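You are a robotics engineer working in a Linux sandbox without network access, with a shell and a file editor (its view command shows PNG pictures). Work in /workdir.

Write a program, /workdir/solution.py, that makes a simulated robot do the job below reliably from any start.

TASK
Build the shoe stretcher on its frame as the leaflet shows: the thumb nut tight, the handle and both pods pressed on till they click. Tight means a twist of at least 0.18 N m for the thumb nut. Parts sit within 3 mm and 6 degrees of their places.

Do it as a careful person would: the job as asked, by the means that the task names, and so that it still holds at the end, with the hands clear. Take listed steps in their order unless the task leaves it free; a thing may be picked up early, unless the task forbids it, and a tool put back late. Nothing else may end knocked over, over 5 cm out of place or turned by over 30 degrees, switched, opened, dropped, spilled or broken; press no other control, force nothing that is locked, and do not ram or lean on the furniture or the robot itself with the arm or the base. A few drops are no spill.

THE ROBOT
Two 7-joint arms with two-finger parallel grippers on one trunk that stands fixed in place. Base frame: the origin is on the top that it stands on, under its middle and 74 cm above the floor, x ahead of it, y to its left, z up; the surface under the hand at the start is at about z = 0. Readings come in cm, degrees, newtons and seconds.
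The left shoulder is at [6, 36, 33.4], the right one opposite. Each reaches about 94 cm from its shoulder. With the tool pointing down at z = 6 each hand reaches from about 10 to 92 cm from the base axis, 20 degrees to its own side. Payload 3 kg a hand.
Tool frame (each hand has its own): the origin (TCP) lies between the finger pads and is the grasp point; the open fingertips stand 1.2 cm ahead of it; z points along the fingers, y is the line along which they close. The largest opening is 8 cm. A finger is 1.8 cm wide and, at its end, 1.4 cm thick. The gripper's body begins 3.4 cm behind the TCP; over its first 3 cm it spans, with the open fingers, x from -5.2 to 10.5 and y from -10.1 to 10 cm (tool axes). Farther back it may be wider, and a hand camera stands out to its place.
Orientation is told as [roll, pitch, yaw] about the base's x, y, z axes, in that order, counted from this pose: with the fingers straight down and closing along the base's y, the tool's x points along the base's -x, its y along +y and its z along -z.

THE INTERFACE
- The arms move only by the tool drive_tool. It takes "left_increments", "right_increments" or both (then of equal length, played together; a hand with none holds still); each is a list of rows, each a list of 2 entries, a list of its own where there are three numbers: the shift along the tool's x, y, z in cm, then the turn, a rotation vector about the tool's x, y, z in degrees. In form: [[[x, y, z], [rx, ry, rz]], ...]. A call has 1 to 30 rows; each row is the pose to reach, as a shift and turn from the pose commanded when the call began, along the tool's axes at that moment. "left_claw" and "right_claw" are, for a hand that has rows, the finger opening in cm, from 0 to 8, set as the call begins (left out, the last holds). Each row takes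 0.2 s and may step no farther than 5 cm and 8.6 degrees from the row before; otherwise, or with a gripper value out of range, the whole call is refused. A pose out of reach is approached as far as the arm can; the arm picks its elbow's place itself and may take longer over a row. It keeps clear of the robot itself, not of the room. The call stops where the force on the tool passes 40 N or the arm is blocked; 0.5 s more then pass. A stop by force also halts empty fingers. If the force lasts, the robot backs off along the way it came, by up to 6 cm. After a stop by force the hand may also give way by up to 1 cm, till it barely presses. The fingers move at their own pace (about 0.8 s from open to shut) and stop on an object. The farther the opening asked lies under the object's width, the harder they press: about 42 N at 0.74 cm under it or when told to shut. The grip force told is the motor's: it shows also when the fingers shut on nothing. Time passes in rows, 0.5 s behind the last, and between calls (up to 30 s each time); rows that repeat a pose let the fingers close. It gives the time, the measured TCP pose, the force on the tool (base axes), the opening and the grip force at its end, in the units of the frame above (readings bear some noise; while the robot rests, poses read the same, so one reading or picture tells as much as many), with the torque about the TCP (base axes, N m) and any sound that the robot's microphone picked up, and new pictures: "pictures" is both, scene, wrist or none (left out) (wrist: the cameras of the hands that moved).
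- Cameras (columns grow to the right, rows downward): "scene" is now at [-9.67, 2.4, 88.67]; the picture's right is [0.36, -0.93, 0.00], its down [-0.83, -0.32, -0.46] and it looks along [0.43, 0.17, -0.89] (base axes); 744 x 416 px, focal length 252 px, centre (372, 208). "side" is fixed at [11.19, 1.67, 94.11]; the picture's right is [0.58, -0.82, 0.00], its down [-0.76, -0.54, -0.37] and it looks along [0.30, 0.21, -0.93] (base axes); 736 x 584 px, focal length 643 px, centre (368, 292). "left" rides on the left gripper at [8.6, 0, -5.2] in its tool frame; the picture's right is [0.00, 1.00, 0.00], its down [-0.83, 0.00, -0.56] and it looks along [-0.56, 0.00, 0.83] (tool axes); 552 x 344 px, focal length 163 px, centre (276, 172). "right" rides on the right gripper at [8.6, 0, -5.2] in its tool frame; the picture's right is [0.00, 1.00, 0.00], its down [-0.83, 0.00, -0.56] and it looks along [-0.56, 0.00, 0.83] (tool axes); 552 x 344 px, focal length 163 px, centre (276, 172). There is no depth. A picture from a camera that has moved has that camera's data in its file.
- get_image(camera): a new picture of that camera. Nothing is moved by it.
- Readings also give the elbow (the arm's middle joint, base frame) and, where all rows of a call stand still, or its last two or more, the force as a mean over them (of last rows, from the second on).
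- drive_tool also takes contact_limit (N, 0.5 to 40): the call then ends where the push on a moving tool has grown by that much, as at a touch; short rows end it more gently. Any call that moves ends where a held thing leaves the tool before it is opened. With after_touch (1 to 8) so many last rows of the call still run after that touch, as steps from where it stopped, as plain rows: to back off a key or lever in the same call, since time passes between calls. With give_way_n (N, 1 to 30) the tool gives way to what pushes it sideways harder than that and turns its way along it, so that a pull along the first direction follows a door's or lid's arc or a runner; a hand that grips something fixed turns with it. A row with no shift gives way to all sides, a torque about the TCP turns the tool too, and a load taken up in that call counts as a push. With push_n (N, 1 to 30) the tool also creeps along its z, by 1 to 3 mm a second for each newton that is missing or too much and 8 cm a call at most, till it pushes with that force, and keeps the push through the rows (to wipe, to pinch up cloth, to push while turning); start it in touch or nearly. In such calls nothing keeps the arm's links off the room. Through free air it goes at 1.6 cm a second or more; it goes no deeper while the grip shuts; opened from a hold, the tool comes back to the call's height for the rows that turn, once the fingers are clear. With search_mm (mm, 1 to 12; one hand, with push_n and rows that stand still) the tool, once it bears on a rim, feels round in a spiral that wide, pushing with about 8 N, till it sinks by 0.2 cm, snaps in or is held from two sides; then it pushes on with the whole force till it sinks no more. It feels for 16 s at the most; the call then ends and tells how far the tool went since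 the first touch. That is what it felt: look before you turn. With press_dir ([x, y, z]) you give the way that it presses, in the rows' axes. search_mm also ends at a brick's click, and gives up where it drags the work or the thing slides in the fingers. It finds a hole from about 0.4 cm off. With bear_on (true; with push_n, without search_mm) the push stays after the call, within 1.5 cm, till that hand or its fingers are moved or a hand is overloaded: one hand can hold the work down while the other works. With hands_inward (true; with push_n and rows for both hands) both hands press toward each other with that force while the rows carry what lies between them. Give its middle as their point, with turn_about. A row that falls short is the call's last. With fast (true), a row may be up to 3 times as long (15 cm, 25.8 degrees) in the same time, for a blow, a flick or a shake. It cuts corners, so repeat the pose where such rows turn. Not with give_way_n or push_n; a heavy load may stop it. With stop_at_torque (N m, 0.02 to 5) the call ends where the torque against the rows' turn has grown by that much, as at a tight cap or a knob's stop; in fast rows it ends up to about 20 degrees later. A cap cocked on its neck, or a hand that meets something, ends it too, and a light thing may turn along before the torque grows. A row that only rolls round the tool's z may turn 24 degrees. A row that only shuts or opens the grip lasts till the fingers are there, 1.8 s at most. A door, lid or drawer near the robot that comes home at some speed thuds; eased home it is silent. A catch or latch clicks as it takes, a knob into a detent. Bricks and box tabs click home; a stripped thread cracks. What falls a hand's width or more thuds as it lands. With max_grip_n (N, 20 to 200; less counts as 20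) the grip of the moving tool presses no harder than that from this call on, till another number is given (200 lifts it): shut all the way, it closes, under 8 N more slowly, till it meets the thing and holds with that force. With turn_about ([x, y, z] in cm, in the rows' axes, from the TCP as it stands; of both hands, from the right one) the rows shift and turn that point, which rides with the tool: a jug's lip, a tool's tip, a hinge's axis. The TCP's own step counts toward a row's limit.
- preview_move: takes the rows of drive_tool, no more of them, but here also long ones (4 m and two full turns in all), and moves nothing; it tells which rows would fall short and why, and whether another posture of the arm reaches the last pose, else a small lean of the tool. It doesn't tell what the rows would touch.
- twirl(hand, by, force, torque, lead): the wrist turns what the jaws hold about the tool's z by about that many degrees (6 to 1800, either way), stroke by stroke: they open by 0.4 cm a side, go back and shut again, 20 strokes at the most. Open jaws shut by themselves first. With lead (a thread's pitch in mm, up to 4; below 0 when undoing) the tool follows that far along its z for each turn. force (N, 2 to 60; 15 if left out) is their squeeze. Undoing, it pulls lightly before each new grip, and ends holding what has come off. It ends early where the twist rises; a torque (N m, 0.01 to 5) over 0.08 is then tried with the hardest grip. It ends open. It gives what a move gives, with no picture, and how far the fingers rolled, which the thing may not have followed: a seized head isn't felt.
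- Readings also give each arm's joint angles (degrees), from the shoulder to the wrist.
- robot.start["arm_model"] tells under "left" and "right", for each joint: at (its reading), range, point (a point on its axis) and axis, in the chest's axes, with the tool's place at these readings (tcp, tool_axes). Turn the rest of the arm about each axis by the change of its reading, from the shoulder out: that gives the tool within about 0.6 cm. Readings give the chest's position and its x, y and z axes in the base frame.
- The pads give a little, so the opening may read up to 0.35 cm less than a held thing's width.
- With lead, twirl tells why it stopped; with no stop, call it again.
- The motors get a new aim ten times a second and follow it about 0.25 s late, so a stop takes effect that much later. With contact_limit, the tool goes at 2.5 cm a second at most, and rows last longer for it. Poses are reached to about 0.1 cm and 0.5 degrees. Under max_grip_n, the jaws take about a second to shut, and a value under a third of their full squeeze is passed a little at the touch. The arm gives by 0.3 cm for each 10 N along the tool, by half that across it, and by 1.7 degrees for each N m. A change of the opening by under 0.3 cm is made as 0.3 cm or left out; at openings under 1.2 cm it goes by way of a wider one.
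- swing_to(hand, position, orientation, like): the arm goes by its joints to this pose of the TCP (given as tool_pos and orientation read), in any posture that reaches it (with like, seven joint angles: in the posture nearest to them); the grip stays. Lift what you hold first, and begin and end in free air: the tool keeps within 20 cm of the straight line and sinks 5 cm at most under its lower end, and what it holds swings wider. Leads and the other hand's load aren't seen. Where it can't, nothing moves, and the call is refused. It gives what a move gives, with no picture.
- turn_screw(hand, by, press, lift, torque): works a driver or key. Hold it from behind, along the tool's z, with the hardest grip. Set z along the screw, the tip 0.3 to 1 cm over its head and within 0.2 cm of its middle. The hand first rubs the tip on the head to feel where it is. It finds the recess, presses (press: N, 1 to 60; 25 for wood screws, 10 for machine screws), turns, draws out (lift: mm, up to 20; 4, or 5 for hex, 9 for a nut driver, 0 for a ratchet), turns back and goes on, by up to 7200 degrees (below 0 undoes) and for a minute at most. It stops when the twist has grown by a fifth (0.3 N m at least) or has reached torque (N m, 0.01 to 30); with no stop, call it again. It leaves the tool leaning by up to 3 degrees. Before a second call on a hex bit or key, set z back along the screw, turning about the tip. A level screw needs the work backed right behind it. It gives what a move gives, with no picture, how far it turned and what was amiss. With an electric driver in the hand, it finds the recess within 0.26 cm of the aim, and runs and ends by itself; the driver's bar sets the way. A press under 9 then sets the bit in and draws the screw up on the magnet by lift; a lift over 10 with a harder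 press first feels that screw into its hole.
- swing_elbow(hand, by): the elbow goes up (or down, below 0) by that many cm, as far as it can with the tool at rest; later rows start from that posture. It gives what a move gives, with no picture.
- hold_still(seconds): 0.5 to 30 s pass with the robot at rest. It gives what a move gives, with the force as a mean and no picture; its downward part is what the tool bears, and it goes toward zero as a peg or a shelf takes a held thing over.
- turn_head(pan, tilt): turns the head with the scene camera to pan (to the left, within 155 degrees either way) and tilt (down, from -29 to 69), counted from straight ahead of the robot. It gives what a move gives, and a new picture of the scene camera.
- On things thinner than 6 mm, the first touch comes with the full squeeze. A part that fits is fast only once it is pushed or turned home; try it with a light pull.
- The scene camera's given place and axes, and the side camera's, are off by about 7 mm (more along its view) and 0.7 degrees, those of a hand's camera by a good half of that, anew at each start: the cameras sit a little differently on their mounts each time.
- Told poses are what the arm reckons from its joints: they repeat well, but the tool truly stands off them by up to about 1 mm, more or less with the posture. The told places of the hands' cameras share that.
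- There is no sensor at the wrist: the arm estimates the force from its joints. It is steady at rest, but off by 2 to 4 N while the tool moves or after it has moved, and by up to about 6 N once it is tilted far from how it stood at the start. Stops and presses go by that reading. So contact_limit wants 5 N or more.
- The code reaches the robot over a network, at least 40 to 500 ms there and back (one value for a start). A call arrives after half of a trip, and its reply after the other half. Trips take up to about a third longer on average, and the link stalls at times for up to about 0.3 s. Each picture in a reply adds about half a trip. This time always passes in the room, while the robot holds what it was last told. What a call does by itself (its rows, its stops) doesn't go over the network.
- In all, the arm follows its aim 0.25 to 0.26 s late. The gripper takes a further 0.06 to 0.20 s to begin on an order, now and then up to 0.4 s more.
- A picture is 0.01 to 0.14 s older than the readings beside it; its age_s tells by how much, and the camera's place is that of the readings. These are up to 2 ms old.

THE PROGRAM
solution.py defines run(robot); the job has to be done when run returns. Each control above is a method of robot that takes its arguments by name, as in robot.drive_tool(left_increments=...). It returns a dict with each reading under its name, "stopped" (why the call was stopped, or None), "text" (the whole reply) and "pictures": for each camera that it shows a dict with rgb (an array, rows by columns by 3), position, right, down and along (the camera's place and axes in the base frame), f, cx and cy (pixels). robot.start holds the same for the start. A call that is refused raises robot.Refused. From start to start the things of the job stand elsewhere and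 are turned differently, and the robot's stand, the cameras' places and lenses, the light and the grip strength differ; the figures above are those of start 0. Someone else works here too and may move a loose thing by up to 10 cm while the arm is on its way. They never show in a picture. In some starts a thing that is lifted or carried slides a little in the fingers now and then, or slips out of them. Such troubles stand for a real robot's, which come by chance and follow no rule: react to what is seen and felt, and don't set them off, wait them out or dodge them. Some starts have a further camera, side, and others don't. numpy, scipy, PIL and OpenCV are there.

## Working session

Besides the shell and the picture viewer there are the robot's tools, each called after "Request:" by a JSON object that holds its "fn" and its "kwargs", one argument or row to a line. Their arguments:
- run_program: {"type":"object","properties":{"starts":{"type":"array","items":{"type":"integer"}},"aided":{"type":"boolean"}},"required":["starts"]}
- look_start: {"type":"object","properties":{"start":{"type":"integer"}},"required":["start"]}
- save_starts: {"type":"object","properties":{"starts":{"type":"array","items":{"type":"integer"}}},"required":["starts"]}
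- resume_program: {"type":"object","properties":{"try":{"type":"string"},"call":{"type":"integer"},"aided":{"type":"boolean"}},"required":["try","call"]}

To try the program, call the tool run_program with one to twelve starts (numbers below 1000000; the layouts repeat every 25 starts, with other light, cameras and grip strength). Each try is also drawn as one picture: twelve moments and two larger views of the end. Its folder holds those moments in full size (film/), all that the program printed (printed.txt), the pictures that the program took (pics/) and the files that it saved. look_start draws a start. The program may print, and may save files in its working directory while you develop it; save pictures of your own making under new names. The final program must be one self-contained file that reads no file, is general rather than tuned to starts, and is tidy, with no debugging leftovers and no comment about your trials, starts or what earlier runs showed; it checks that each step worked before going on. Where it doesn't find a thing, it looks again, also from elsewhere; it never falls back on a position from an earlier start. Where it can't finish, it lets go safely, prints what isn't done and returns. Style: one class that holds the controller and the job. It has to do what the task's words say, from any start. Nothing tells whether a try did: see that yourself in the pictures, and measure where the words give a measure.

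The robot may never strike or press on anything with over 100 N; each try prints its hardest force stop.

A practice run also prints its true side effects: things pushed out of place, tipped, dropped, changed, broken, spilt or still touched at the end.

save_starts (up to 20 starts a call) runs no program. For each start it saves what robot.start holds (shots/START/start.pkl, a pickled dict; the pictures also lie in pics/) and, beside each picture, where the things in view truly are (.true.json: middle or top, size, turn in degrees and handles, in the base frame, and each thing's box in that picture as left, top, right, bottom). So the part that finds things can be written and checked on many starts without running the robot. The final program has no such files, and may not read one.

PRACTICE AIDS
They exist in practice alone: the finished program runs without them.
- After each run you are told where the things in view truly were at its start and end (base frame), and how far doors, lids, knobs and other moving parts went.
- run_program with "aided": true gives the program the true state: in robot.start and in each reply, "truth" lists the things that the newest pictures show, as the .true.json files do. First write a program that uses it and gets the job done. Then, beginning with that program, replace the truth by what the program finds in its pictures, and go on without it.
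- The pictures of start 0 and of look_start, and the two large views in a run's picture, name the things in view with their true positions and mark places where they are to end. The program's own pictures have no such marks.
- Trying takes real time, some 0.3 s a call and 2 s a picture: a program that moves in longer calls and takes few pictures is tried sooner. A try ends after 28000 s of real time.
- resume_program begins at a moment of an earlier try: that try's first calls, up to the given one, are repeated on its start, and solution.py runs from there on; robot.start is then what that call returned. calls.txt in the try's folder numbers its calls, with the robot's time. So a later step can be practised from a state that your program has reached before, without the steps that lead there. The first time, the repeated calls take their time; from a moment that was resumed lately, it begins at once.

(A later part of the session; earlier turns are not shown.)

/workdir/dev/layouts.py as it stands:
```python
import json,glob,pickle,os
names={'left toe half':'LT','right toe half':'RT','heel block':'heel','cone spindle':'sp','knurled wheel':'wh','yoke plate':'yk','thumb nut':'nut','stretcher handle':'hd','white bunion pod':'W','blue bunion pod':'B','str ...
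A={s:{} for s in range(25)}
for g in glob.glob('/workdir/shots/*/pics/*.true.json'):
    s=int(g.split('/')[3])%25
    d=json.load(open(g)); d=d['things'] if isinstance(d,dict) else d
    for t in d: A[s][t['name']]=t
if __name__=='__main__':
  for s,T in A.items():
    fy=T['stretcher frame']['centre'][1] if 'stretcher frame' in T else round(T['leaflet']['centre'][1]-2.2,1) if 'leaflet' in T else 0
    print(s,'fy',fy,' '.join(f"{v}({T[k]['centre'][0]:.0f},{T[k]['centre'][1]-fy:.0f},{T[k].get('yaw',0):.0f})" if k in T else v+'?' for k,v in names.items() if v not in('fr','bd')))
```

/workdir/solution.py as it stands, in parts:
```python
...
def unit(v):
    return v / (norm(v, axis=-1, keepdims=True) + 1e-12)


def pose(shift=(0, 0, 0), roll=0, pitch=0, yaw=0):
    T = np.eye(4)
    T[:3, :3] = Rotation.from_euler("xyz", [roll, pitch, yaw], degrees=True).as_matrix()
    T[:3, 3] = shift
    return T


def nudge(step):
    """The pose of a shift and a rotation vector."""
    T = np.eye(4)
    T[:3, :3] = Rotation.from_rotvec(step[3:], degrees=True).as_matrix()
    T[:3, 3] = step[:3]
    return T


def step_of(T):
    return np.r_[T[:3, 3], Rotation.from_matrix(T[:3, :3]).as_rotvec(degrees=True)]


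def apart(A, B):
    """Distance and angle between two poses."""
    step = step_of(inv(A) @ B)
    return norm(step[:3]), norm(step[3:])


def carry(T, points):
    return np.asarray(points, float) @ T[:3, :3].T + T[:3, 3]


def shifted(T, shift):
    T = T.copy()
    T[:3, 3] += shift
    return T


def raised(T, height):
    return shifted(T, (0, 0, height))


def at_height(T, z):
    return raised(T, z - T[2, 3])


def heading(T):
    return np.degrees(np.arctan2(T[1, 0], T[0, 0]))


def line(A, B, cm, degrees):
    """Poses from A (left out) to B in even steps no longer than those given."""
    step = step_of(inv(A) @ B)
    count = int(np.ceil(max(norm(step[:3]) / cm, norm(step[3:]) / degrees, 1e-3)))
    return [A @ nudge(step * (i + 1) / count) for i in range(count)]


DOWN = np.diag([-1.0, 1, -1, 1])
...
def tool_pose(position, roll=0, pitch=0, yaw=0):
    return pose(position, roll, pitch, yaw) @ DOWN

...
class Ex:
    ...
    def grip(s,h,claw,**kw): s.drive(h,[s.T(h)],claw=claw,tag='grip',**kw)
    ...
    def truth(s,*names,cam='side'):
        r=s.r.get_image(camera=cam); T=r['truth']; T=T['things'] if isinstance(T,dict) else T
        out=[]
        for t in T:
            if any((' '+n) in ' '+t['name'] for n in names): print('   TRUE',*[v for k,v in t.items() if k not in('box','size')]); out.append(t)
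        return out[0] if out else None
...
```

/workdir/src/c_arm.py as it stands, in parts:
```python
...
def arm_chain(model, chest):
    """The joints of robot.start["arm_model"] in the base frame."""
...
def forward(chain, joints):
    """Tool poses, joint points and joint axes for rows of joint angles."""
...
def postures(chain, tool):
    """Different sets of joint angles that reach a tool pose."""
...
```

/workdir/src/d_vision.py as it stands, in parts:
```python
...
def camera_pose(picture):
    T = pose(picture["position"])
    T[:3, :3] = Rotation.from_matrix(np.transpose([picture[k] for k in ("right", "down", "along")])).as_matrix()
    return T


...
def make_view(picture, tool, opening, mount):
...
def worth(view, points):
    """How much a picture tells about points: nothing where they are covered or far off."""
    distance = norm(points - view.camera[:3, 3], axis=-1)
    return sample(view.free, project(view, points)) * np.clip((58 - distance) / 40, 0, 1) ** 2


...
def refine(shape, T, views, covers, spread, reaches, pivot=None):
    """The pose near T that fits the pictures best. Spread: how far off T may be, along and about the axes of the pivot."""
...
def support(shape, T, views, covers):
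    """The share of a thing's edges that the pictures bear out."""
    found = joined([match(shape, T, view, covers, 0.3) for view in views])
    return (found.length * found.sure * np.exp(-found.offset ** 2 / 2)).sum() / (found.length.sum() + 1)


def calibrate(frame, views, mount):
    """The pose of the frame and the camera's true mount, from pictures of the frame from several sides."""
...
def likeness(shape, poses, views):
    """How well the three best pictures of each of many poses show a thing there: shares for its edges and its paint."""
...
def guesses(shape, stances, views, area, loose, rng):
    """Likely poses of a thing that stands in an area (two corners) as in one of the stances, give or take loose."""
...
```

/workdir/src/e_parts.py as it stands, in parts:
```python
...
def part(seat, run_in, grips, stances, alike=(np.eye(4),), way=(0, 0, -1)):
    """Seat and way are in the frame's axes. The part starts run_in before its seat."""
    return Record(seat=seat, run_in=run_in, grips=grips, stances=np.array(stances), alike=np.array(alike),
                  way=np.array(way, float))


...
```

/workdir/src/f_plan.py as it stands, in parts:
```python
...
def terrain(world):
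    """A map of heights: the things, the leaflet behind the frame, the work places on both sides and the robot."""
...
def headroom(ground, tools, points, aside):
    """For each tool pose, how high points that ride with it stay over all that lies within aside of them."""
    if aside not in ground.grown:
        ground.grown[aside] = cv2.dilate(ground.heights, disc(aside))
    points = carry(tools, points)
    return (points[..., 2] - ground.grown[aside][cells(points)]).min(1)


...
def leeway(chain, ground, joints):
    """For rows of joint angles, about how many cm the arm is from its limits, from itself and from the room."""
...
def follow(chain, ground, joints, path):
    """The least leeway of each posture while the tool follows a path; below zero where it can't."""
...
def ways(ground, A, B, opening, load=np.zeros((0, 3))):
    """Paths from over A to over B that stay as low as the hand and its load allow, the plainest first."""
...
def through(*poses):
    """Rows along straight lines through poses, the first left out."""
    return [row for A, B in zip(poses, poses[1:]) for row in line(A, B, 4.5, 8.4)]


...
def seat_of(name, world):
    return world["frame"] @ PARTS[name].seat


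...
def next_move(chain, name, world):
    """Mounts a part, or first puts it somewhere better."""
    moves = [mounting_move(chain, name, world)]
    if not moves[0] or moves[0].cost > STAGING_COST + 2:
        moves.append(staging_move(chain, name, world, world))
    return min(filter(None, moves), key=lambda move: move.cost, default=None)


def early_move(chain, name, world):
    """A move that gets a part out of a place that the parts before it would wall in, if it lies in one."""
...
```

```bash
cd /workdir; cat > src/g_see.py <<'E'

# ---------------------------------------------------------------- telling where the parts are

FOUND = 1.7


def covers_of(world, name, point):
    """The triangles of the other things near a point."""
    return np.concatenate([NOTHING] + [carry(T, SHAPES[other].triangles) for other, T in world.items() if other != name
                                       and norm(carry(T, SHAPES[other].centre) - point) < SHAPES[other].radius + 14])


def best_views(views, point, count=4):
    ranked = sorted(views, key=lambda view: -worth(view, point))[:count]
    return [view for view in ranked if worth(view, point) > 0] or ranked[:1]


def merit(shape, T, views, covers):
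    """How well the pictures show a thing at a pose: over FOUND where it is there, 3 at the very most."""
    return support(shape, T, views, covers) + np.sum(likeness(shape, T[None], views))


def levelled(T, before, after):
    """T turned by the least angle that takes one direction of the base frame to another."""
    axis = np.cross(before, after)
    turned = nudge(np.r_[0, 0, 0, unit(axis) * np.degrees(np.arctan2(norm(axis), before @ after))]) @ T
    turned[:3, 3] = T[:3, 3]
    return turned


def stance_near(name, T):
    """The way of standing or lying that is like T, or None."""
    for stance, turned in product(PARTS[name].stances, T @ PARTS[name].alike):
        up = turned[:3, :3] @ stance[2, :3]
        if up[2] > np.cos(np.radians(11)) and abs(turned[2, 3] - stance[2, 3]) < 0.4:
            return at_height(levelled(turned, up, np.array([0, 0, 1.0])), stance[2, 3])
    return None


def sighting(name, candidates, views, world):
    """The best fit from candidate poses, and its merit. The winner is also tried turned round, as it may look alike."""
    shape = SHAPES[name]

    def fitted(T):
        centre = carry(T, shape.centre)
        near, covers = best_views(views, centre), covers_of(world, name, centre)
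        standing = stance_near(name, T) if name in PARTS else T
        spread = (1, 1, 0.5, 15, 15, 20) if standing is None else (1, 1, 0.03, 0.5, 0.5, 20)
        T = refine(shape, T if standing is None else standing, near, covers, spread, (0.5, 0.3, 0.2, 0.15))
        return merit(shape, T, near, covers), T

    best = max(map(fitted, candidates), key=lambda fit: fit[0])
    centre = carry(best[1], shape.centre)
    turns = [pose(centre, yaw=yaw) @ pose(-centre) @ best[1] for yaw in LOOKALIKE_TURNS.get(name, ())]
    return max([best, *map(fitted, turns)], key=lambda fit: fit[0])


LOOKALIKE_TURNS = {"frame": (180,), "heel": (90, 180, 270), "yoke": (60, 120, 180, 240, 300), "handle": (180,),
                   "white pod": range(60, 360, 60), "blue pod": range(60, 360, 60)}


def nearest_seat(name, T, world):
    """The seat of a part; a round part keeps the spin that it has at T."""
    seats = seat_of(name, world) @ PARTS[name].alike
    seat = min(seats, key=lambda seat: apart(seat, T)[1])
    return seat if len(seats) == 1 else shifted(levelled(T, T[:3, 0], seat[:3, 0]), seat[:3, 3] - T[:3, 3])
E
cat > src/h_job.py <<'E'

# ---------------------------------------------------------------- the robot at work

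UP = np.array([0, 0, 1.0])
SWING_HEIGHT = 26
SURVEY = ((-16, -2, 19, 0), (2, -2, 14, 0), (24, -2, 19, 0), (29, -1, 19, -90), (3, -1, 14, -90), (-15, -1, 19, -90),
          (-14, -4, 19, -179), (0, 1, 14, -179), (22, -1, 19, -179))


def off_part(tool):
    """The way up that keeps the fingers evenly on both sides of what is between them."""
    return unit(UP - tool[2, 1] * tool[:3, 1])


class Fitter:
    """Drives the left arm through the job. A step that goes wrong raises RuntimeError and is tried afresh."""

    def __init__(self, robot):
        self.robot, self.state = robot, robot.start
        self.chain = arm_chain(robot.start["arm_model"]["left"], robot.start["chest position"])
        self.told_mount = self.mount = inv(self.tool) @ camera_pose(robot.start["pictures"]["left"])
        self.world = {}
        self.held = None
        self.rng = np.random.default_rng(0)

    # ------------------------------------------------------------ moving

    @property
    def tool(self):
        return tool_pose(self.state["left_tool_pos"], *self.state["left_orientation"])

    @property
    def joints(self):
        return np.array([self.state["left_joint angles"]], float)

    @property
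    def opening(self):
        return self.state["left_opening"]

    def drive(self, path, **options):
        """Plays poses as rows and tells whether all of them were played."""
        for first in range(0, len(path), 20):
            rows = [step_of(inv(self.tool) @ T).reshape(2, 3).tolist() for T in path[first:first + 20]]
            self.state = self.robot.drive_tool(left_increments=rows, **options)
            if self.held and (self.opening < 0.3 or "left the tool" in (self.state["stopped"] or "")):
                name, self.held = self.held.name, None
                self.world[name] = self.tool @ inv(self.held_by)
                raise RuntimeError(f"the {name} slipped out of the fingers")
            if self.state["stopped"] or any("out of reach" in key for key in self.state):
                return False
        return True

    def move(self, *goals, **options):
        return self.drive(through(self.tool, *goals), **options)

    def ease(self, goal, force=8):
        """Moves gently and stops at a touch."""
        return self.drive(line(self.tool, goal, 0.4, 2), contact_limit=force)

    def set_fingers(self, opening):
        self.drive([self.tool], left_claw=float(np.clip(opening, 0, 8)))

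    def ground(self):
        return terrain({name: T for name, T in self.world.items() if not (self.held and name == self.held.name)})

    def travel(self, goal, ahead=(), opening=None):
        """Goes to a pose clear of everything, in a posture from which the poses ahead can be followed."""
        ground = self.ground()
        load = carry(self.held.pose, SHAPES[self.held.name].hull) if self.held else np.zeros((0, 3))
        for _ in range(4):
            for way in ways(ground, self.tool, goal, max(self.opening, opening or 0), load):
                path = through(self.tool, *way, goal)
                if follow(self.chain, ground, self.joints, path + list(ahead))[0] > 0:
                    if way[0][2, 3] > self.tool[2, 3] + 0.3:
                        self.move(way[0])
                    if self.move(*way[1:], **({} if opening is None else {"left_claw": opening})):
                        if apart(self.tool, goal)[0] < 0.3 or self.move(goal):
                            return
                    break
            if self.held:
                break
            self.change_posture(ground, goal, ahead)
        raise RuntimeError("no way to a pose was found")

    def change_posture(self, ground, goal, ahead):
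        """Swings the empty hand, high over the table, into the best posture for a goal and the poses ahead."""
        def heights(T):
            outward = unit(np.r_[T[:2, 3] - self.chain.point[0, :2], 0])
            return [shifted(at_height(T, max(T[2, 3], SWING_HEIGHT)), outward * out) for out in (0, 6, 12)]

        rises = [through(self.tool, raised(self.tool, 3), high) for high in heights(self.tool)]
        self.drive(max(rises, key=lambda path: min(follow(self.chain, ground, self.joints, path)[0], 0.5)))
        options = []
        for high in heights(goal):
            joints, way = postures(self.chain, high), next(ways(ground, high, goal, 8), None)
            if len(joints) and way:
                fit = np.minimum(follow(self.chain, ground, joints, through(high, *way, goal) + list(ahead)), 1.5)
                options += [(fit[k] - norm(joints[k] - self.joints) / 300, joints[k], high) for k in np.flatnonzero(fit > 0)]
        for _, joints, high in sorted(options, key=lambda option: -option[0]):
            sweep = np.linspace(self.joints[0], joints, 20)
            if (headroom(ground, forward(self.chain, sweep)[0], HAND, 1.25).min() > 8
                    and leeway(self.chain, ground, sweep).min() > -0.5):
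                angles = Rotation.from_matrix((high @ DOWN)[:3, :3]).as_euler("xyz", degrees=True)
                try:
                    self.state = self.robot.swing_to(hand="left", position=high[:3, 3].tolist(),
                                                     orientation=angles.tolist(), like=joints.tolist())
                    return
                except self.robot.Refused:
                    continue
        self.travel(tool_pose((44, 30, 32), yaw=-45)) if apart(self.tool, tool_pose((44, 30, 32), yaw=-45))[0] > 1 else None

    def park_right_arm(self):
        tool = tool_pose(self.state["right_tool_pos"], *self.state["right_orientation"])
        rows = [step_of(inv(tool) @ T).reshape(2, 3).tolist() for T in through(tool, at_height(tool, 36), tool_pose((38, -52, 36)))]
        self.state = self.robot.drive_tool(right_increments=rows)

    # ------------------------------------------------------------ looking

    def look(self):
        picture = self.robot.get_image(camera="left")["pictures"]["left"]
        return make_view(picture, camera_pose(picture) @ inv(self.told_mount), self.opening, self.mount)

    def search(self, name, views, area, hints=(), loose=0):
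        """Looks for a thing in an area of the pictures and notes it if it is there."""
        stances = PARTS[name].stances if name in PARTS else np.array(UPRIGHT)
        score, T = sighting(name, [*hints, *guesses(SHAPES[name], stances, views, area, loose, self.rng)], views, self.world)
        if score > FOUND:
            self.world[name] = T
        return score > FOUND

    def survey(self):
        """Finds the frame, sets the camera right by it and finds the parts round it."""
        for y in (22, 45, 0):
            self.move(tool_pose((36, y, 32)))
            if self.search("frame", [self.look()], ((15, y - 42), (55, y + 42))):
                break
        else:
            raise RuntimeError("the frame was not found")
        x, y = self.world["frame"][:2, 3]
        views = []
        for dy, dx, z, yaw in SURVEY:
            self.move(tool_pose((x + dx, y + dy, z), yaw=max(yaw, np.degrees(np.arctan2(y + dy - 36, x + dx - 6)) - 200)))
            views.append(self.look())
        self.world["frame"], self.mount = calibrate(self.world["frame"], views, self.mount)
        area = ((x - 29, y - 27), (x + 29, y + 38))
        for name in ("left half", "right half", "heel", "spindle", "wheel", "nut", "yoke", "handle", "white pod", "blue pod"):
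            hints = {"handle": [at_height(self.world["spindle"] @ pose((-13.75, 0, 0)), 2.58)] if "spindle" in self.world else [],
                     "yoke": [at_height(self.world["wheel"] @ pose(yaw=yaw) @ pose((6.4, 0, 0)), 1.75) for yaw in (0, 180)]
                     if "wheel" in self.world else []}
            any(self.search(name, views, area, hints.get(name, ())) for _ in range(3))
        for holder, name in (("rest", "spindle"), ("board", "yoke")):
            if name in self.world:
                self.world[holder] = at_height(self.world[name], 0)

    def find(self, name):
        """Looks for a part round the place where it was last."""
        for centre in (self.world.pop(name)[:2, 3],) if name in self.world else ():
            views = []
            for yaw in (0, -90, -170):
                try:
                    self.travel(tool_pose((*centre, 17), yaw=yaw) @ pose((2, 0, 0)))
                except RuntimeError:
                    continue
                views.append(self.look())
                if len(views) > 1 and self.search(name, views, (centre - 13, centre + 13)):
                    return
        raise RuntimeError(f"the {name} was not found")

    # ------------------------------------------------------------ handling

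    def pick(self, name, move):
        hover = shifted(move.take, 4.5 * off_part(move.take))
        self.travel(hover, through(hover, move.take) + move.path, move.grip.opening)
        planned = self.world[name]
        score, seen = sighting(name, [planned], [self.look()], self.world)
        if score < FOUND:
            self.find(name)
            raise RuntimeError(f"the {name} was not where it had been seen")
        self.world[name] = seen
        take = min(seen @ PARTS[name].alike @ move.grip.tool, key=lambda T: apart(T, move.take)[1])
        shift, turn = apart(take, move.take)
        if shift > 0.6 or turn > 12:
            raise RuntimeError(f"the {name} was not where it had been seen")
        self.move(shifted(take, 3 * off_part(take)))
        self.ease(take, 10)
        if apart(self.tool, take)[0] > 0.35:
            self.move(hover)
            raise RuntimeError(f"the fingers did not get round the {name}")
        self.set_fingers(0)
        if abs(self.opening - move.grip.width) > 0.7 or self.opening < 0.3:
            self.set_fingers(move.grip.opening)
            self.move(hover)
            raise RuntimeError(f"the {name} did not come between the fingers")
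        self.held_by = move.grip.tool
        self.held = Record(name=name, pose=inv(move.grip.tool))

    def let_go(self, gap=0.7):
        name, pose_in_hand, self.held = self.held.name, self.held.pose, None
        self.world[name] = self.tool @ pose_in_hand
        self.set_fingers(self.opening + gap)
        self.drive(line(self.tool, shifted(self.tool, 4.5 * off_part(self.tool)), 1.2, 2))

    def put_aside(self, name, move):
        self.travel(raised(move.put, 2), [move.put])
        self.ease(raised(move.put, -0.1), 6)
        self.let_go(1.2)
        self.world[name] = move.end

    def measure(self):
        """Takes the held part and the frame from one picture; gives the tool pose that seats the part."""
        name, view = self.held.name, self.look()
        shape, T = SHAPES[name], view.tool @ self.held.pose
        T = refine(shape, T, [view], covers_of(self.world, name, T[:3, 3]), (0.3, 0.08, 0.3, 1.5, 6, 1.5),
                   (0.6, 0.4, 0.25, 0.15, 0.15), view.tool)
        self.held.pose, self.world[name] = inv(view.tool) @ T, T
        frame = self.world["frame"]
        frame = refine(SHAPES["frame"], frame, [view], covers_of(self.world, "frame", frame[:3, 3]),
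                       (0.1, 0.1, 0.02, 0.02, 0.02, 0.3), (0.25, 0.15, 0.15))
        return nearest_seat(name, T, {"frame": frame}) @ inv(self.held.pose)

    def seat(self, name, move):
        """Brings the held part onto its seat, as far as it goes under a light push."""
        item = PARTS[name]
        way = self.world["frame"][:3, :3] @ item.way
        before = shifted(move.put, -way * item.run_in)
        self.travel(before, through(before, move.put))
        for _ in range(4):
            put = self.measure()
            self.move(shifted(put, -way * item.run_in))
            self.ease(shifted(put, way * 0.15))
            short = (put[:3, 3] - self.tool[:3, 3]) @ way
            if short < ENGAGED[name]:
                return put, way
            self.move(shifted(put, -way * item.run_in))
        raise RuntimeError(f"the {name} would not go on")

    def tighten(self):
        for _ in range(8):
            self.state = self.robot.twirl(hand="left", by=720, force=20, torque=0.3, lead=1.0)
            if "torque asked" in self.state["text"]:
                return
            seat = seat_of("nut", self.world)
            self.move(tool_pose((*seat[:2, 3], self.tool[2, 3]), yaw=heading(self.tool @ DOWN)))
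        raise RuntimeError("the nut did not come tight")

    def push(self, direction, force):
        self.drive([self.tool] * 15, push_n=force, press_dir=(direction @ self.tool[:3, :3]).tolist())

    def mount_part(self, name, move):
        put, way = self.seat(name, move)
        if name == "nut":
            self.held = None
            self.tighten()
            self.drive(line(self.tool, raised(self.tool, 4.5), 1.2, 2))
        elif name == "handle":
            self.push(way, 30)
            self.let_go()
        elif name in SOCKETS:
            self.let_go()
            top = carry(seat_of(name, self.world), (-1.14, 0, 0))
            press = tool_pose(top + 1.2 * UP, yaw=-90)
            self.travel(raised(press, 2.5), [press], 0.0)
            self.look()
            self.ease(press)
            self.push(-UP, 30)
            self.move(raised(press, 4.5))
        else:
            self.let_go()
        self.check(name)

    def check(self, name):
        seat, view = nearest_seat(name, self.world[name], self.world), self.look()
        covers = covers_of(self.world, name, seat[:3, 3])
        T = refine(SHAPES[name], seat, [view], covers, (0.3, 0.3, 0.3, 3, 3, 3), (0.5, 0.3, 0.2, 0.15))
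        self.world[name] = seat
        return support(SHAPES[name], T, [view], covers), step_of(inv(seat) @ T)

    def handle(self, name, move):
        self.pick(name, move)
        try:
            self.mount_part(name, move) if move.mounting else self.put_aside(name, move)
        except RuntimeError:
            if self.held:
                self.travel(raised(move.take, 2))
                self.ease(move.take, 6)
                self.let_go()
            else:
                self.find(name)
            raise

    def work(self):
        self.park_right_arm()
        self.survey()
        for name in ORDER:
            if name in ("heel", "nut", *SOCKETS) and name in self.world:
                for _ in range(3):
                    move = early_move(self.chain, name, self.world)
                    try:
                        move and self.handle(name, move)
                        break
                    except RuntimeError as trouble:
                        print(trouble)
        for name in ORDER:
            for _ in range(7):
                try:
                    if name not in self.world:
                        self.find(name)
                    move = next_move(self.chain, name, self.world)
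                    if not move:
                        raise RuntimeError(f"no way to take the {name}")
                    self.handle(name, move)
                    if move.mounting:
                        break
                except RuntimeError as trouble:
                    print(trouble)
            else:
                print("Not done:", name)
                if name in ("left half", "right half", "spindle"):
                    return


ENGAGED = {"left half": 0.7, "right half": 0.7, "spindle": 0.4, "heel": 0.5, "yoke": 0.35, "nut": 0.9, "wheel": 0.5, "handle": 1.1,
           "white pod": 0.8, "blue pod": 0.8}


def run(robot):
    Fitter(robot).work()
E
cat > dev/tail.py <<'E'


# ======================= development tail (never in the final file)
import pickle as _pk, time as _tm, traceback as _tb, builtins as _bi
np.set_printoptions(precision=2, suppress=True, linewidth=220)
_TN = {'left toe half':'left half','right toe half':'right half','heel block':'heel','cone spindle':'spindle','knurled wheel':'wheel','yoke plate':'yoke','thumb nut':'nut','stretcher handle':'handle','white bunion pod':'white pod','blue bunion pod':'blue pod','stretcher frame':'frame','spindle rest':'rest','fittings board':'board'}
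_D = Record(n=0, clock=0, truth={}, f=None, looks=[], me=None)
def _log(*a):
    if _D.f is None: _D.f = open('log.txt', 'w')
    _bi.print('%3d %5.0f' % (_D.n, _D.clock), *a, file=_D.f, flush=True)
def print(*a):
    _log('!!', *a); _bi.print(_D.n, *a)
def _ori(T): return ','.join('%d' % round(x) for x in Rotation.from_matrix((T @ DOWN)[:3, :3]).as_euler('xyz', degrees=True))
def _tr(name):
    t = _D.truth.get(name)
    return '' if not t else 'TRUE@%d %s' % (t[0], ' '.join(str(v) for k, v in t[1].items() if k in ('centre', 'yaw', 'tilt')))
class _Robot:
    def __init__(s, r): s.r = r; s.start = r.start; s.Refused = r.Refused
    def __getattr__(s, k):
        def f(**kw):
            _D.n += 1
            try: l = getattr(s.r, k)(**kw)
            except s.Refused as e: _log(k, 'REFUSED', str(e)[:200]); raise
            T = l.get('truth') or []
            for t in (T['things'] if isinstance(T, dict) else T):
                if t['name'] in _TN: _D.truth[_TN[t['name']]] = (_D.n, t)
            if 'left_tool_pos' in l:
                _D.clock = l['clock']
                extra = {a: str(v)[:150] for a, v in l.items() if not (a.startswith(('left_', 'right_', 'chest', 'head', 'stopped in')) or a in ('text', 'pictures', 'truth', 'clock', 'stopped', 'stops so far') or 'joints allow' in a)}
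                o = {a: (len(v) if 'incr' in a else np.round(v, 1).tolist() if not isinstance(v, str) else v) for a, v in kw.items() if a not in ('hand', 'position', 'orientation')}
                _log('  .', k[:5], ' '.join('%s=%s' % (a.replace('left_', '')[:4], v) for a, v in o.items()), '>', l['left_tool_pos'], l['left_orientation'], 'F', l['left_ft_force'], 'o', l['left_opening'], 'q', ' '.join('%d' % x for x in l['left_joint angles']), 'STOP ' + l['stopped'][:70] if l['stopped'] else '', extra or '')
            return l
        return f
def _wrap(name, after):
    own = hasattr(Fitter, name)
    old = getattr(Fitter, name) if own else globals()[name]
    def new(*a, **k):
        t = _tm.process_time(); r = old(*a, **k); after(r, _tm.process_time() - t, *a, **k); return r
    setattr(Fitter, name, new) if own else globals().__setitem__(name, new)
def _mv(r, t, chain, name, *a): _log('PLAN', name, r and '%s c%.1f take %s %s put %s %s w%.1f n%d' % ('mount' if r.mounting else 'stage', r.cost, r.take[:3, 3], _ori(r.take), r.put[:3, 3], _ori(r.put), r.grip.width, len(r.path)), '%.1fs' % t)
_wrap('next_move', _mv); _wrap('early_move', _mv)
_wrap('sighting', lambda r, t, name, c, v, w: _log('SEE', name, '%.2f' % r[0], carry(r[1], SHAPES[name].centre), 'hd %.0f up %s' % (heading(r[1]), r[1][2, :3]), len(v), _tr(name)))
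_wrap('look', lambda r, t, me: _D.looks.append(dict(n=_D.n, tool=r.tool, opening=me.opening, mount=me.mount, world=dict(me.world), held=me.held and dict(vars(me.held)), truth={k: v[1] for k, v in _D.truth.items() if v[0] == _D.n})))
if hasattr(Fitter, 'measure'):
    _wrap('measure', lambda r, t, me, *a: me.held and _log('MEAS', me.held.name, 'slid', step_of(me.held.pose @ me.held_by), 'centre', carry(me.world[me.held.name], SHAPES[me.held.name].centre), 'put', r[:3, 3], _ori(r), _tr(me.held.name)))
_wrap('check', lambda r, t, me, name, *a: _log('CHECK', name, r, _tr(name)))
_run = run
def run(robot):
    try: (_main if '_main' in globals() else _run)(_Robot(robot))
    except Exception: _log(_tb.format_exc()); _bi.print(_tb.format_exc()[-700:])
    finally:
        _log('END cpu %.0f' % _tm.process_time()); _pk.dump(_D.looks, open('looks.pkl', 'wb'))
E
cat > mk.sh <<'E'
#!/bin/bash
# mk.sh [dev [extra]] : builds solution.py
cd /workdir; cat src/[a-y]_*.py > solution.py
[ -n "$1" ] && cat dev/tail.py $2 >> solution.py
python -m py_compile solution.py && wc -l solution.py
E
chmod +x mk.sh; ./mk.sh dev
```

```text
1334 solution.py
```

Request:
{"fn": "run_program", "kwargs": {
  "starts": [1,6,10,12,18,21],
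  "aided": true
}}

```text
start 1: the program ran to its end; ended at 150 s after 82 calls; force stops 0; side effects: none; picture: runs/020_start1/film.png
truly, at the start (base frame, cm): left toe half middle [46.1, 3.6, 2.2], turned -88.0 degrees; right toe half middle [23.9, 3.3, 2.2], turned -97.0 degrees; heel block middle [38.8, 43.5, 2.2], turned -154.0 degrees; cone spindle middle [27.8, 25.8, 2.6], turned 88.0 degrees; knurled wheel middle [49.8, 35.5, 3.4], turned 148.0 degrees; yoke plate middle [49.9, 29.2, 1.8], turned -89.0 degrees; thumb nut middle [46.7, 15.4, 1.1], turned 96.0 degrees; stretcher handle middle [28.2, 39.5, 2.6], turned 88.0 degrees; white bunion pod middle [29.6, 9.7, 0.8], turned -5.0 degrees; blue bunion pod middle [36.8, -6.9, 0.8], turned 134.0 degrees; leaflet middle [64.6, 17.0, 13.3], turned -90.0 degrees; green strap end middle [33.7, 61.6, 0.6], turned -90.0 degrees; green strap middle [43.5, 61.5, 0.4]; red strap end middle [35.6, 67.6, 0.6], turned -90.0 degrees; stretcher frame middle [36.5, 14.8, 4.0], turned -90.0 degrees; red strap middle [43.5, 67.6, 0.4]
truly, at the end (base frame, cm): left toe half middle [38.8, 8.2, 3.6], turned -90.0 degrees; right toe half middle [30.9, 7.0, 2.6], turned -95.0 degrees; heel block middle [38.8, 43.5, 2.2], turned -154.0 degrees; cone spindle middle [27.8, 25.8, 2.6], turned 88.0 degrees; knurled wheel middle [49.8, 35.5, 3.4], turned 148.0 degrees; yoke plate middle [49.9, 29.2, 1.8], turned -89.0 degrees; thumb nut middle [46.7, 15.4, 1.1], turned 96.0 degrees; stretcher handle middle [28.2, 39.5, 2.6], turned 88.0 degrees; white bunion pod middle [26.7, 11.9, 0.8], turned 93.0 degrees; blue bunion pod middle [36.8, -6.9, 0.8], turned 134.0 degrees; stretcher frame middle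 [36.5, 14.7, 4.0], turned -90.0 degrees; fittings board middle [50.0, 25.5, 1.0], turned -89.0 degrees; leaflet middle [64.6, 17.0, 13.3], turned -90.0 degrees; spindle rest middle [27.9, 29.3, 1.2], turned -92.0 degrees; pale lift middle [36.4, -18.0, 0.4], turned -95.0 degrees; rubber top piece middle [45.0, -18.0, 0.4], turned -80.0 degrees
27 no way to a pose was found
31 no way to a pose was found
35 no way to a pose was found
82 the right half was not found
82 the right half was not found
82 the right half was not found
82 the right half was not found
82 the right half was not found
82 the right half was not found
82 the right half was not found
82 Not done: right half

start 6: the program ran to its end; ended at 214 s after 155 calls; force stops 0; side effects: none; picture: runs/020_start6/film.png
truly, at the start (base frame, cm): left toe half middle [45.6, 11.0, 2.2], turned -88.0 degrees; right toe half middle [26.7, 11.2, 2.2], turned -75.0 degrees; heel block middle [48.3, 55.8, 2.2], turned 108.0 degrees; cone spindle middle [21.9, 36.4, 2.6], turned 113.0 degrees; knurled wheel middle [44.9, 47.7, 3.4], turned 90.0 degrees; yoke plate middle [45.0, 41.4, 1.8], turned -90.0 degrees; thumb nut middle [36.3, 50.1, 0.7], turned -173.0 degrees; stretcher handle middle [16.6, 49.0, 2.6], turned 113.0 degrees; white bunion pod middle [34.7, 59.5, 0.8], turned -65.0 degrees; blue bunion pod middle [38.8, 14.4, 0.8], turned -28.0 degrees; stretcher frame middle [36.5, 29.8, 4.0], turned -90.0 degrees; fittings board middle [45.0, 37.7, 1.0], turned -90.0 degrees; spindle rest middle [20.5, 39.7, 1.2], turned -67.0 degrees; wing nut middle [52.3, -5.1, 1.2], turned -90.0 degrees; rubber top piece middle [45.0, -3.0, 0.4], turned -80.0 degrees; leaflet middle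 [64.6, 32.0, 13.3], turned -90.0 degrees
truly, at the end (base frame, cm): left toe half middle [44.7, 7.1, 2.2], turned -81.0 degrees; right toe half middle [26.7, 11.2, 2.2], turned -75.0 degrees; heel block middle [48.3, 55.8, 2.2], turned 108.0 degrees; cone spindle middle [21.9, 36.4, 2.6], turned 113.0 degrees; knurled wheel middle [44.9, 47.7, 3.4], turned 90.0 degrees; yoke plate middle [45.0, 41.4, 1.8], turned -90.0 degrees; thumb nut middle [36.3, 50.1, 0.7], turned -173.0 degrees; stretcher handle middle [16.6, 49.0, 2.6], turned 113.0 degrees; white bunion pod middle [34.7, 59.5, 0.8], turned -65.0 degrees; blue bunion pod middle [38.8, 14.4, 0.8], turned -28.0 degrees; rubber top piece middle [45.0, -3.0, 0.4], turned -80.0 degrees; pale lift middle [36.3, -3.0, 0.4], turned -95.0 degrees; stretcher frame middle [36.4, 29.7, 4.0], turned -90.0 degrees; wing nut middle [52.3, -5.1, 1.2], turned -90.0 degrees; dark lift middle [27.5, -2.9, 0.4], turned -83.0 degrees; fittings board middle [45.0, 37.7, 1.0], turned -90.0 degrees
29 the left half was not where it had been seen
71 the left half would not go on
101 the left half would not go on
110 the left half was not where it had been seen
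122 no way to a pose was found
155 the left half would not go on
155 Not done: left half

start 10: the program ran to its end; ended at 221 s after 190 calls; force stops 0; side effects: none; picture: runs/020_start10/film.png
truly, at the start (base frame, cm): left toe half middle [49.1, -10.6, 2.2], turned -80.0 degrees; right toe half middle [25.4, -1.6, 2.2], turned -123.0 degrees; heel block middle [49.7, 37.4, 2.2], turned -163.0 degrees; cone spindle middle [20.5, 20.4, 2.6], turned 72.0 degrees; knurled wheel middle [49.6, 27.1, 3.4], turned 87.0 degrees; yoke plate middle [49.3, 20.8, 1.8], turned -93.0 degrees; thumb nut middle [38.5, 29.6, 0.7], turned -173.0 degrees; stretcher handle middle [24.8, 33.4, 2.6], turned 72.0 degrees; white bunion pod middle [31.8, 26.3, 0.8], turned 111.0 degrees; blue bunion pod middle [42.9, 22.4, 0.8], turned 123.0 degrees; leaflet middle [64.6, 12.0, 13.3], turned -90.0 degrees; green strap middle [43.5, 56.5, 0.4]; green strap end middle [33.7, 56.6, 0.6], turned -90.0 degrees; green strap end middle [53.3, 56.6, 0.6], turned -90.0 degrees; red strap middle [43.5, 62.6, 0.4]; red strap end middle [35.6, 62.6, 0.6], turned -90.0 degrees
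truly, at the end (base frame, cm): left toe half middle [48.5, -12.7, 2.2], turned -79.0 degrees; right toe half middle [25.4, -1.6, 2.2], turned -123.0 degrees; heel block middle [49.7, 37.4, 2.2], turned -163.0 degrees; cone spindle middle [20.5, 20.4, 2.6], turned 72.0 degrees; knurled wheel middle [49.6, 27.1, 3.4], turned 87.0 degrees; yoke plate middle [49.3, 20.8, 1.8], turned -93.0 degrees; thumb nut middle [38.5, 29.6, 0.7], turned -173.0 degrees; stretcher handle middle [24.8, 33.4, 2.6], turned 72.0 degrees; white bunion pod middle [31.8, 26.3, 0.8], turned 111.0 degrees; blue bunion pod middle [42.9, 22.4, 0.8], turned 123.0 degrees; rubber top piece middle [45.0, -23.0, 0.4], turned -80.0 degrees; stretcher frame middle [36.5, 9.7, 4.0], turned -90.0 degrees; wing nut middle [52.3, -25.1, 1.2], turned -90.0 degrees; pale lift middle [36.4, -23.0, 0.4], turned -95.0 degrees; leaflet middle [64.6, 12.0, 13.3], turned -90.0 degrees; fittings board middle [49.1, 17.2, 1.0], turned -93.0 degrees
52 the left half would not go on
82 the left half would not go on
89 the left half was not where it had been seen
120 the left half would not go on
128 the left half was not where it had been seen
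159 the left half would not go on
190 the left half would not go on
190 Not done: left half

start 12: the program ran to its end; ended at 64 s after 31 calls; force stops 0; side effects: none; picture: runs/020_start12/film.png
truly, at the start (base frame, cm): left toe half middle [43.7, -5.9, 2.2], turned -88.0 degrees; right toe half middle [22.6, -1.4, 2.2], turned -117.0 degrees; heel block middle [35.2, 34.7, 2.2], turned -174.0 degrees; cone spindle middle [20.0, 17.1, 2.6], turned 76.0 degrees; knurled wheel middle [47.4, 28.6, 3.4], turned 95.0 degrees; yoke plate middle [48.0, 22.3, 1.8], turned -85.0 degrees; thumb nut middle [31.0, 27.3, 0.7], turned -150.0 degrees; stretcher handle middle [23.3, 30.4, 2.6], turned 76.0 degrees; white bunion pod middle [32.4, -7.5, 0.8], turned -106.0 degrees; blue bunion pod middle [38.0, 28.6, 0.8], turned 7.0 degrees; leaflet middle [64.6, 12.0, 13.3], turned -90.0 degrees; green strap middle [43.5, 56.5, 0.4]; green strap end middle [53.3, 56.6, 0.6], turned -90.0 degrees; green strap end middle [33.7, 56.6, 0.6], turned -90.0 degrees; red strap end middle [51.4, 62.6, 0.6], turned -90.0 degrees; red strap middle [43.5, 62.6, 0.4]
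truly, at the end (base frame, cm): left toe half middle [43.7, -5.9, 2.2], turned -88.0 degrees; right toe half middle [22.6, -1.4, 2.2], turned -117.0 degrees; heel block middle [35.2, 34.7, 2.2], turned -174.0 degrees; cone spindle middle [20.0, 17.1, 2.6], turned 76.0 degrees; knurled wheel middle [47.4, 28.6, 3.4], turned 95.0 degrees; yoke plate middle [48.0, 22.3, 1.8], turned -85.0 degrees; thumb nut middle [31.0, 27.3, 0.7], turned -150.0 degrees; stretcher handle middle [23.3, 30.4, 2.6], turned 76.0 degrees; white bunion pod middle [32.4, -7.5, 0.8], turned -106.0 degrees; blue bunion pod middle [38.0, 28.6, 0.8], turned 7.0 degrees; stretcher frame middle [36.5, 9.8, 4.0], turned -90.0 degrees; rubber top piece middle [45.0, -23.0, 0.4], turned -80.0 degrees; pale lift middle [36.3, -23.0, 0.4], turned -95.0 degrees; wing nut middle [52.3, -25.2, 1.2], turned -90.0 degrees; leaflet middle [64.6, 12.0, 13.3], turned -90.0 degrees; dark lift middle [27.5, -22.9, 0.4], turned -83.0 degrees
31 the left half was not found
31 the left half was not found
31 the left half was not found
31 the left half was not found
31 the left half was not found
31 the left half was not found
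31 the left half was not found
31 Not done: left half

start 18: the program ran to its end; ended at 177 s after 115 calls; force stops 2, the hardest at 40 N; side effects: none; picture: runs/020_start18/film.png
truly, at the start (base frame, cm): left toe half middle [50.4, -2.0, 2.2], turned -101.0 degrees; right toe half middle [26.8, -1.4, 2.2], turned -64.0 degrees; heel block middle [51.9, 39.7, 2.2], turned -166.0 degrees; cone spindle middle [27.7, 20.5, 2.6], turned 98.0 degrees; knurled wheel middle [50.1, 29.7, 3.4], turned 90.0 degrees; yoke plate middle [50.1, 23.3, 1.8], turned -90.0 degrees; thumb nut middle [41.7, 33.4, 0.7], turned -71.0 degrees; stretcher handle middle [25.8, 34.1, 2.6], turned 98.0 degrees; white bunion pod middle [16.6, 9.8, 0.8], turned -8.0 degrees; blue bunion pod middle [34.2, 29.5, 0.8], turned 93.0 degrees; leaflet middle [64.6, 12.0, 13.3], turned -90.0 degrees; green strap middle [43.5, 56.5, 0.4]; green strap end middle [33.7, 56.6, 0.6], turned -90.0 degrees; red strap end middle [35.6, 62.6, 0.6], turned -90.0 degrees; red strap middle [43.5, 62.6, 0.4]; green strap end middle [53.3, 56.6, 0.6], turned -90.0 degrees
truly, at the end (base frame, cm): left toe half middle [13.2, -10.3, 1.9], turned -106.0 degrees; right toe half middle [21.0, -2.0, 2.2], turned -115.0 degrees; heel block middle [51.9, 39.7, 2.2], turned -166.0 degrees; cone spindle middle [27.7, 20.5, 2.6], turned 98.0 degrees; knurled wheel middle [50.1, 29.7, 3.4], turned 90.0 degrees; yoke plate middle [50.1, 23.3, 1.8], turned -90.0 degrees; thumb nut middle [41.7, 33.4, 0.7], turned -71.0 degrees; stretcher handle middle [25.8, 34.1, 2.6], turned 98.0 degrees; white bunion pod middle [16.6, 9.8, 0.8], turned -8.0 degrees; blue bunion pod middle [34.2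, 29.5, 0.8], turned 93.0 degrees; dark lift middle [27.5, -22.9, 0.4], turned -83.0 degrees; oxblood lift middle [25.7, -30.8, 0.4], turned -80.0 degrees; pale lift middle [36.4, -23.0, 0.4], turned -95.0 degrees; stretcher frame middle [36.5, 9.8, 4.0], turned -90.0 degrees; rubber top piece middle [45.0, -23.0, 0.4], turned -80.0 degrees; tan lift middle [25.1, -39.0, 0.4], turned -95.0 degrees
34 the left half slipped out of the fingers
49 the left half slipped out of the fingers
61 the left half slipped out of the fingers
102 the left half would not go on
115 the left half was not found
115 the left half was not found
115 Not done: left half

start 21: the program ran to its end; ended at 191 s after 114 calls; force stops 1, the hardest at 45 N; side effects: none; picture: runs/020_start21/film.png
truly, at the start (base frame, cm): left toe half middle [48.9, -10.9, 2.2], turned -78.0 degrees; right toe half middle [28.4, -8.5, 2.2], turned -72.0 degrees; heel block middle [30.2, 39.6, 2.2], turned -100.0 degrees; cone spindle middle [26.0, 15.8, 2.6], turned 90.0 degrees; knurled wheel middle [44.0, 32.0, 3.4], turned 100.0 degrees; yoke plate middle [45.1, 25.7, 1.8], turned -80.0 degrees; thumb nut middle [48.6, 5.2, 0.7], turned 165.0 degrees; stretcher handle middle [26.0, 29.6, 2.6], turned 90.0 degrees; white bunion pod middle [20.1, 3.3, 0.8], turned -22.0 degrees; blue bunion pod middle [37.2, 31.7, 0.8], turned -54.0 degrees; leaflet middle [64.6, 12.0, 13.3], turned -90.0 degrees; stretcher frame middle [36.5, 9.8, 4.0], turned -90.0 degrees; green strap end middle [53.3, 56.6, 0.6], turned -90.0 degrees; wing nut middle [52.3, -25.2, 1.2], turned -90.0 degrees; rubber top piece middle [45.0, -23.0, 0.4], turned -80.0 degrees; green strap middle [43.5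, 56.5, 0.4]
truly, at the end (base frame, cm): left toe half middle [48.0, -12.0, 2.2], turned -68.0 degrees; right toe half middle [28.4, -8.5, 2.2], turned -72.0 degrees; heel block middle [30.2, 39.6, 2.2], turned -100.0 degrees; cone spindle middle [26.0, 15.8, 2.6], turned 90.0 degrees; knurled wheel middle [44.0, 32.0, 3.4], turned 16.0 degrees; yoke plate middle [45.2, 25.7, 1.8], turned -79.0 degrees; thumb nut middle [48.7, 5.2, 0.7], turned 165.0 degrees; stretcher handle middle [26.0, 29.6, 2.6], turned 90.0 degrees; white bunion pod middle [20.1, 3.3, 0.8], turned -22.0 degrees; blue bunion pod middle [37.2, 31.7, 0.8], turned -54.0 degrees; stretcher frame middle [42.3, -5.1, 3.0], turned -105.0 degrees; rubber top piece middle [45.0, -23.0, 0.4], turned -80.0 degrees; pale lift middle [36.3, -23.0, 0.4], turned -95.0 degrees; wing nut middle [52.3, -25.2, 1.2], turned -90.0 degrees; dark lift middle [27.5, -22.9, 0.4], turned -83.0 degrees; leaflet middle [64.6, 12.0, 13.3], turned -90.0 degrees
54 the left half would not go on
61 the left half was not where it had been seen
89 no way to a pose was found
98 the left half was not where it had been seen
104 the fingers did not get round the left half
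109 the fingers did not get round the left half
114 the fingers did not get round the left half
114 Not done: left half
```

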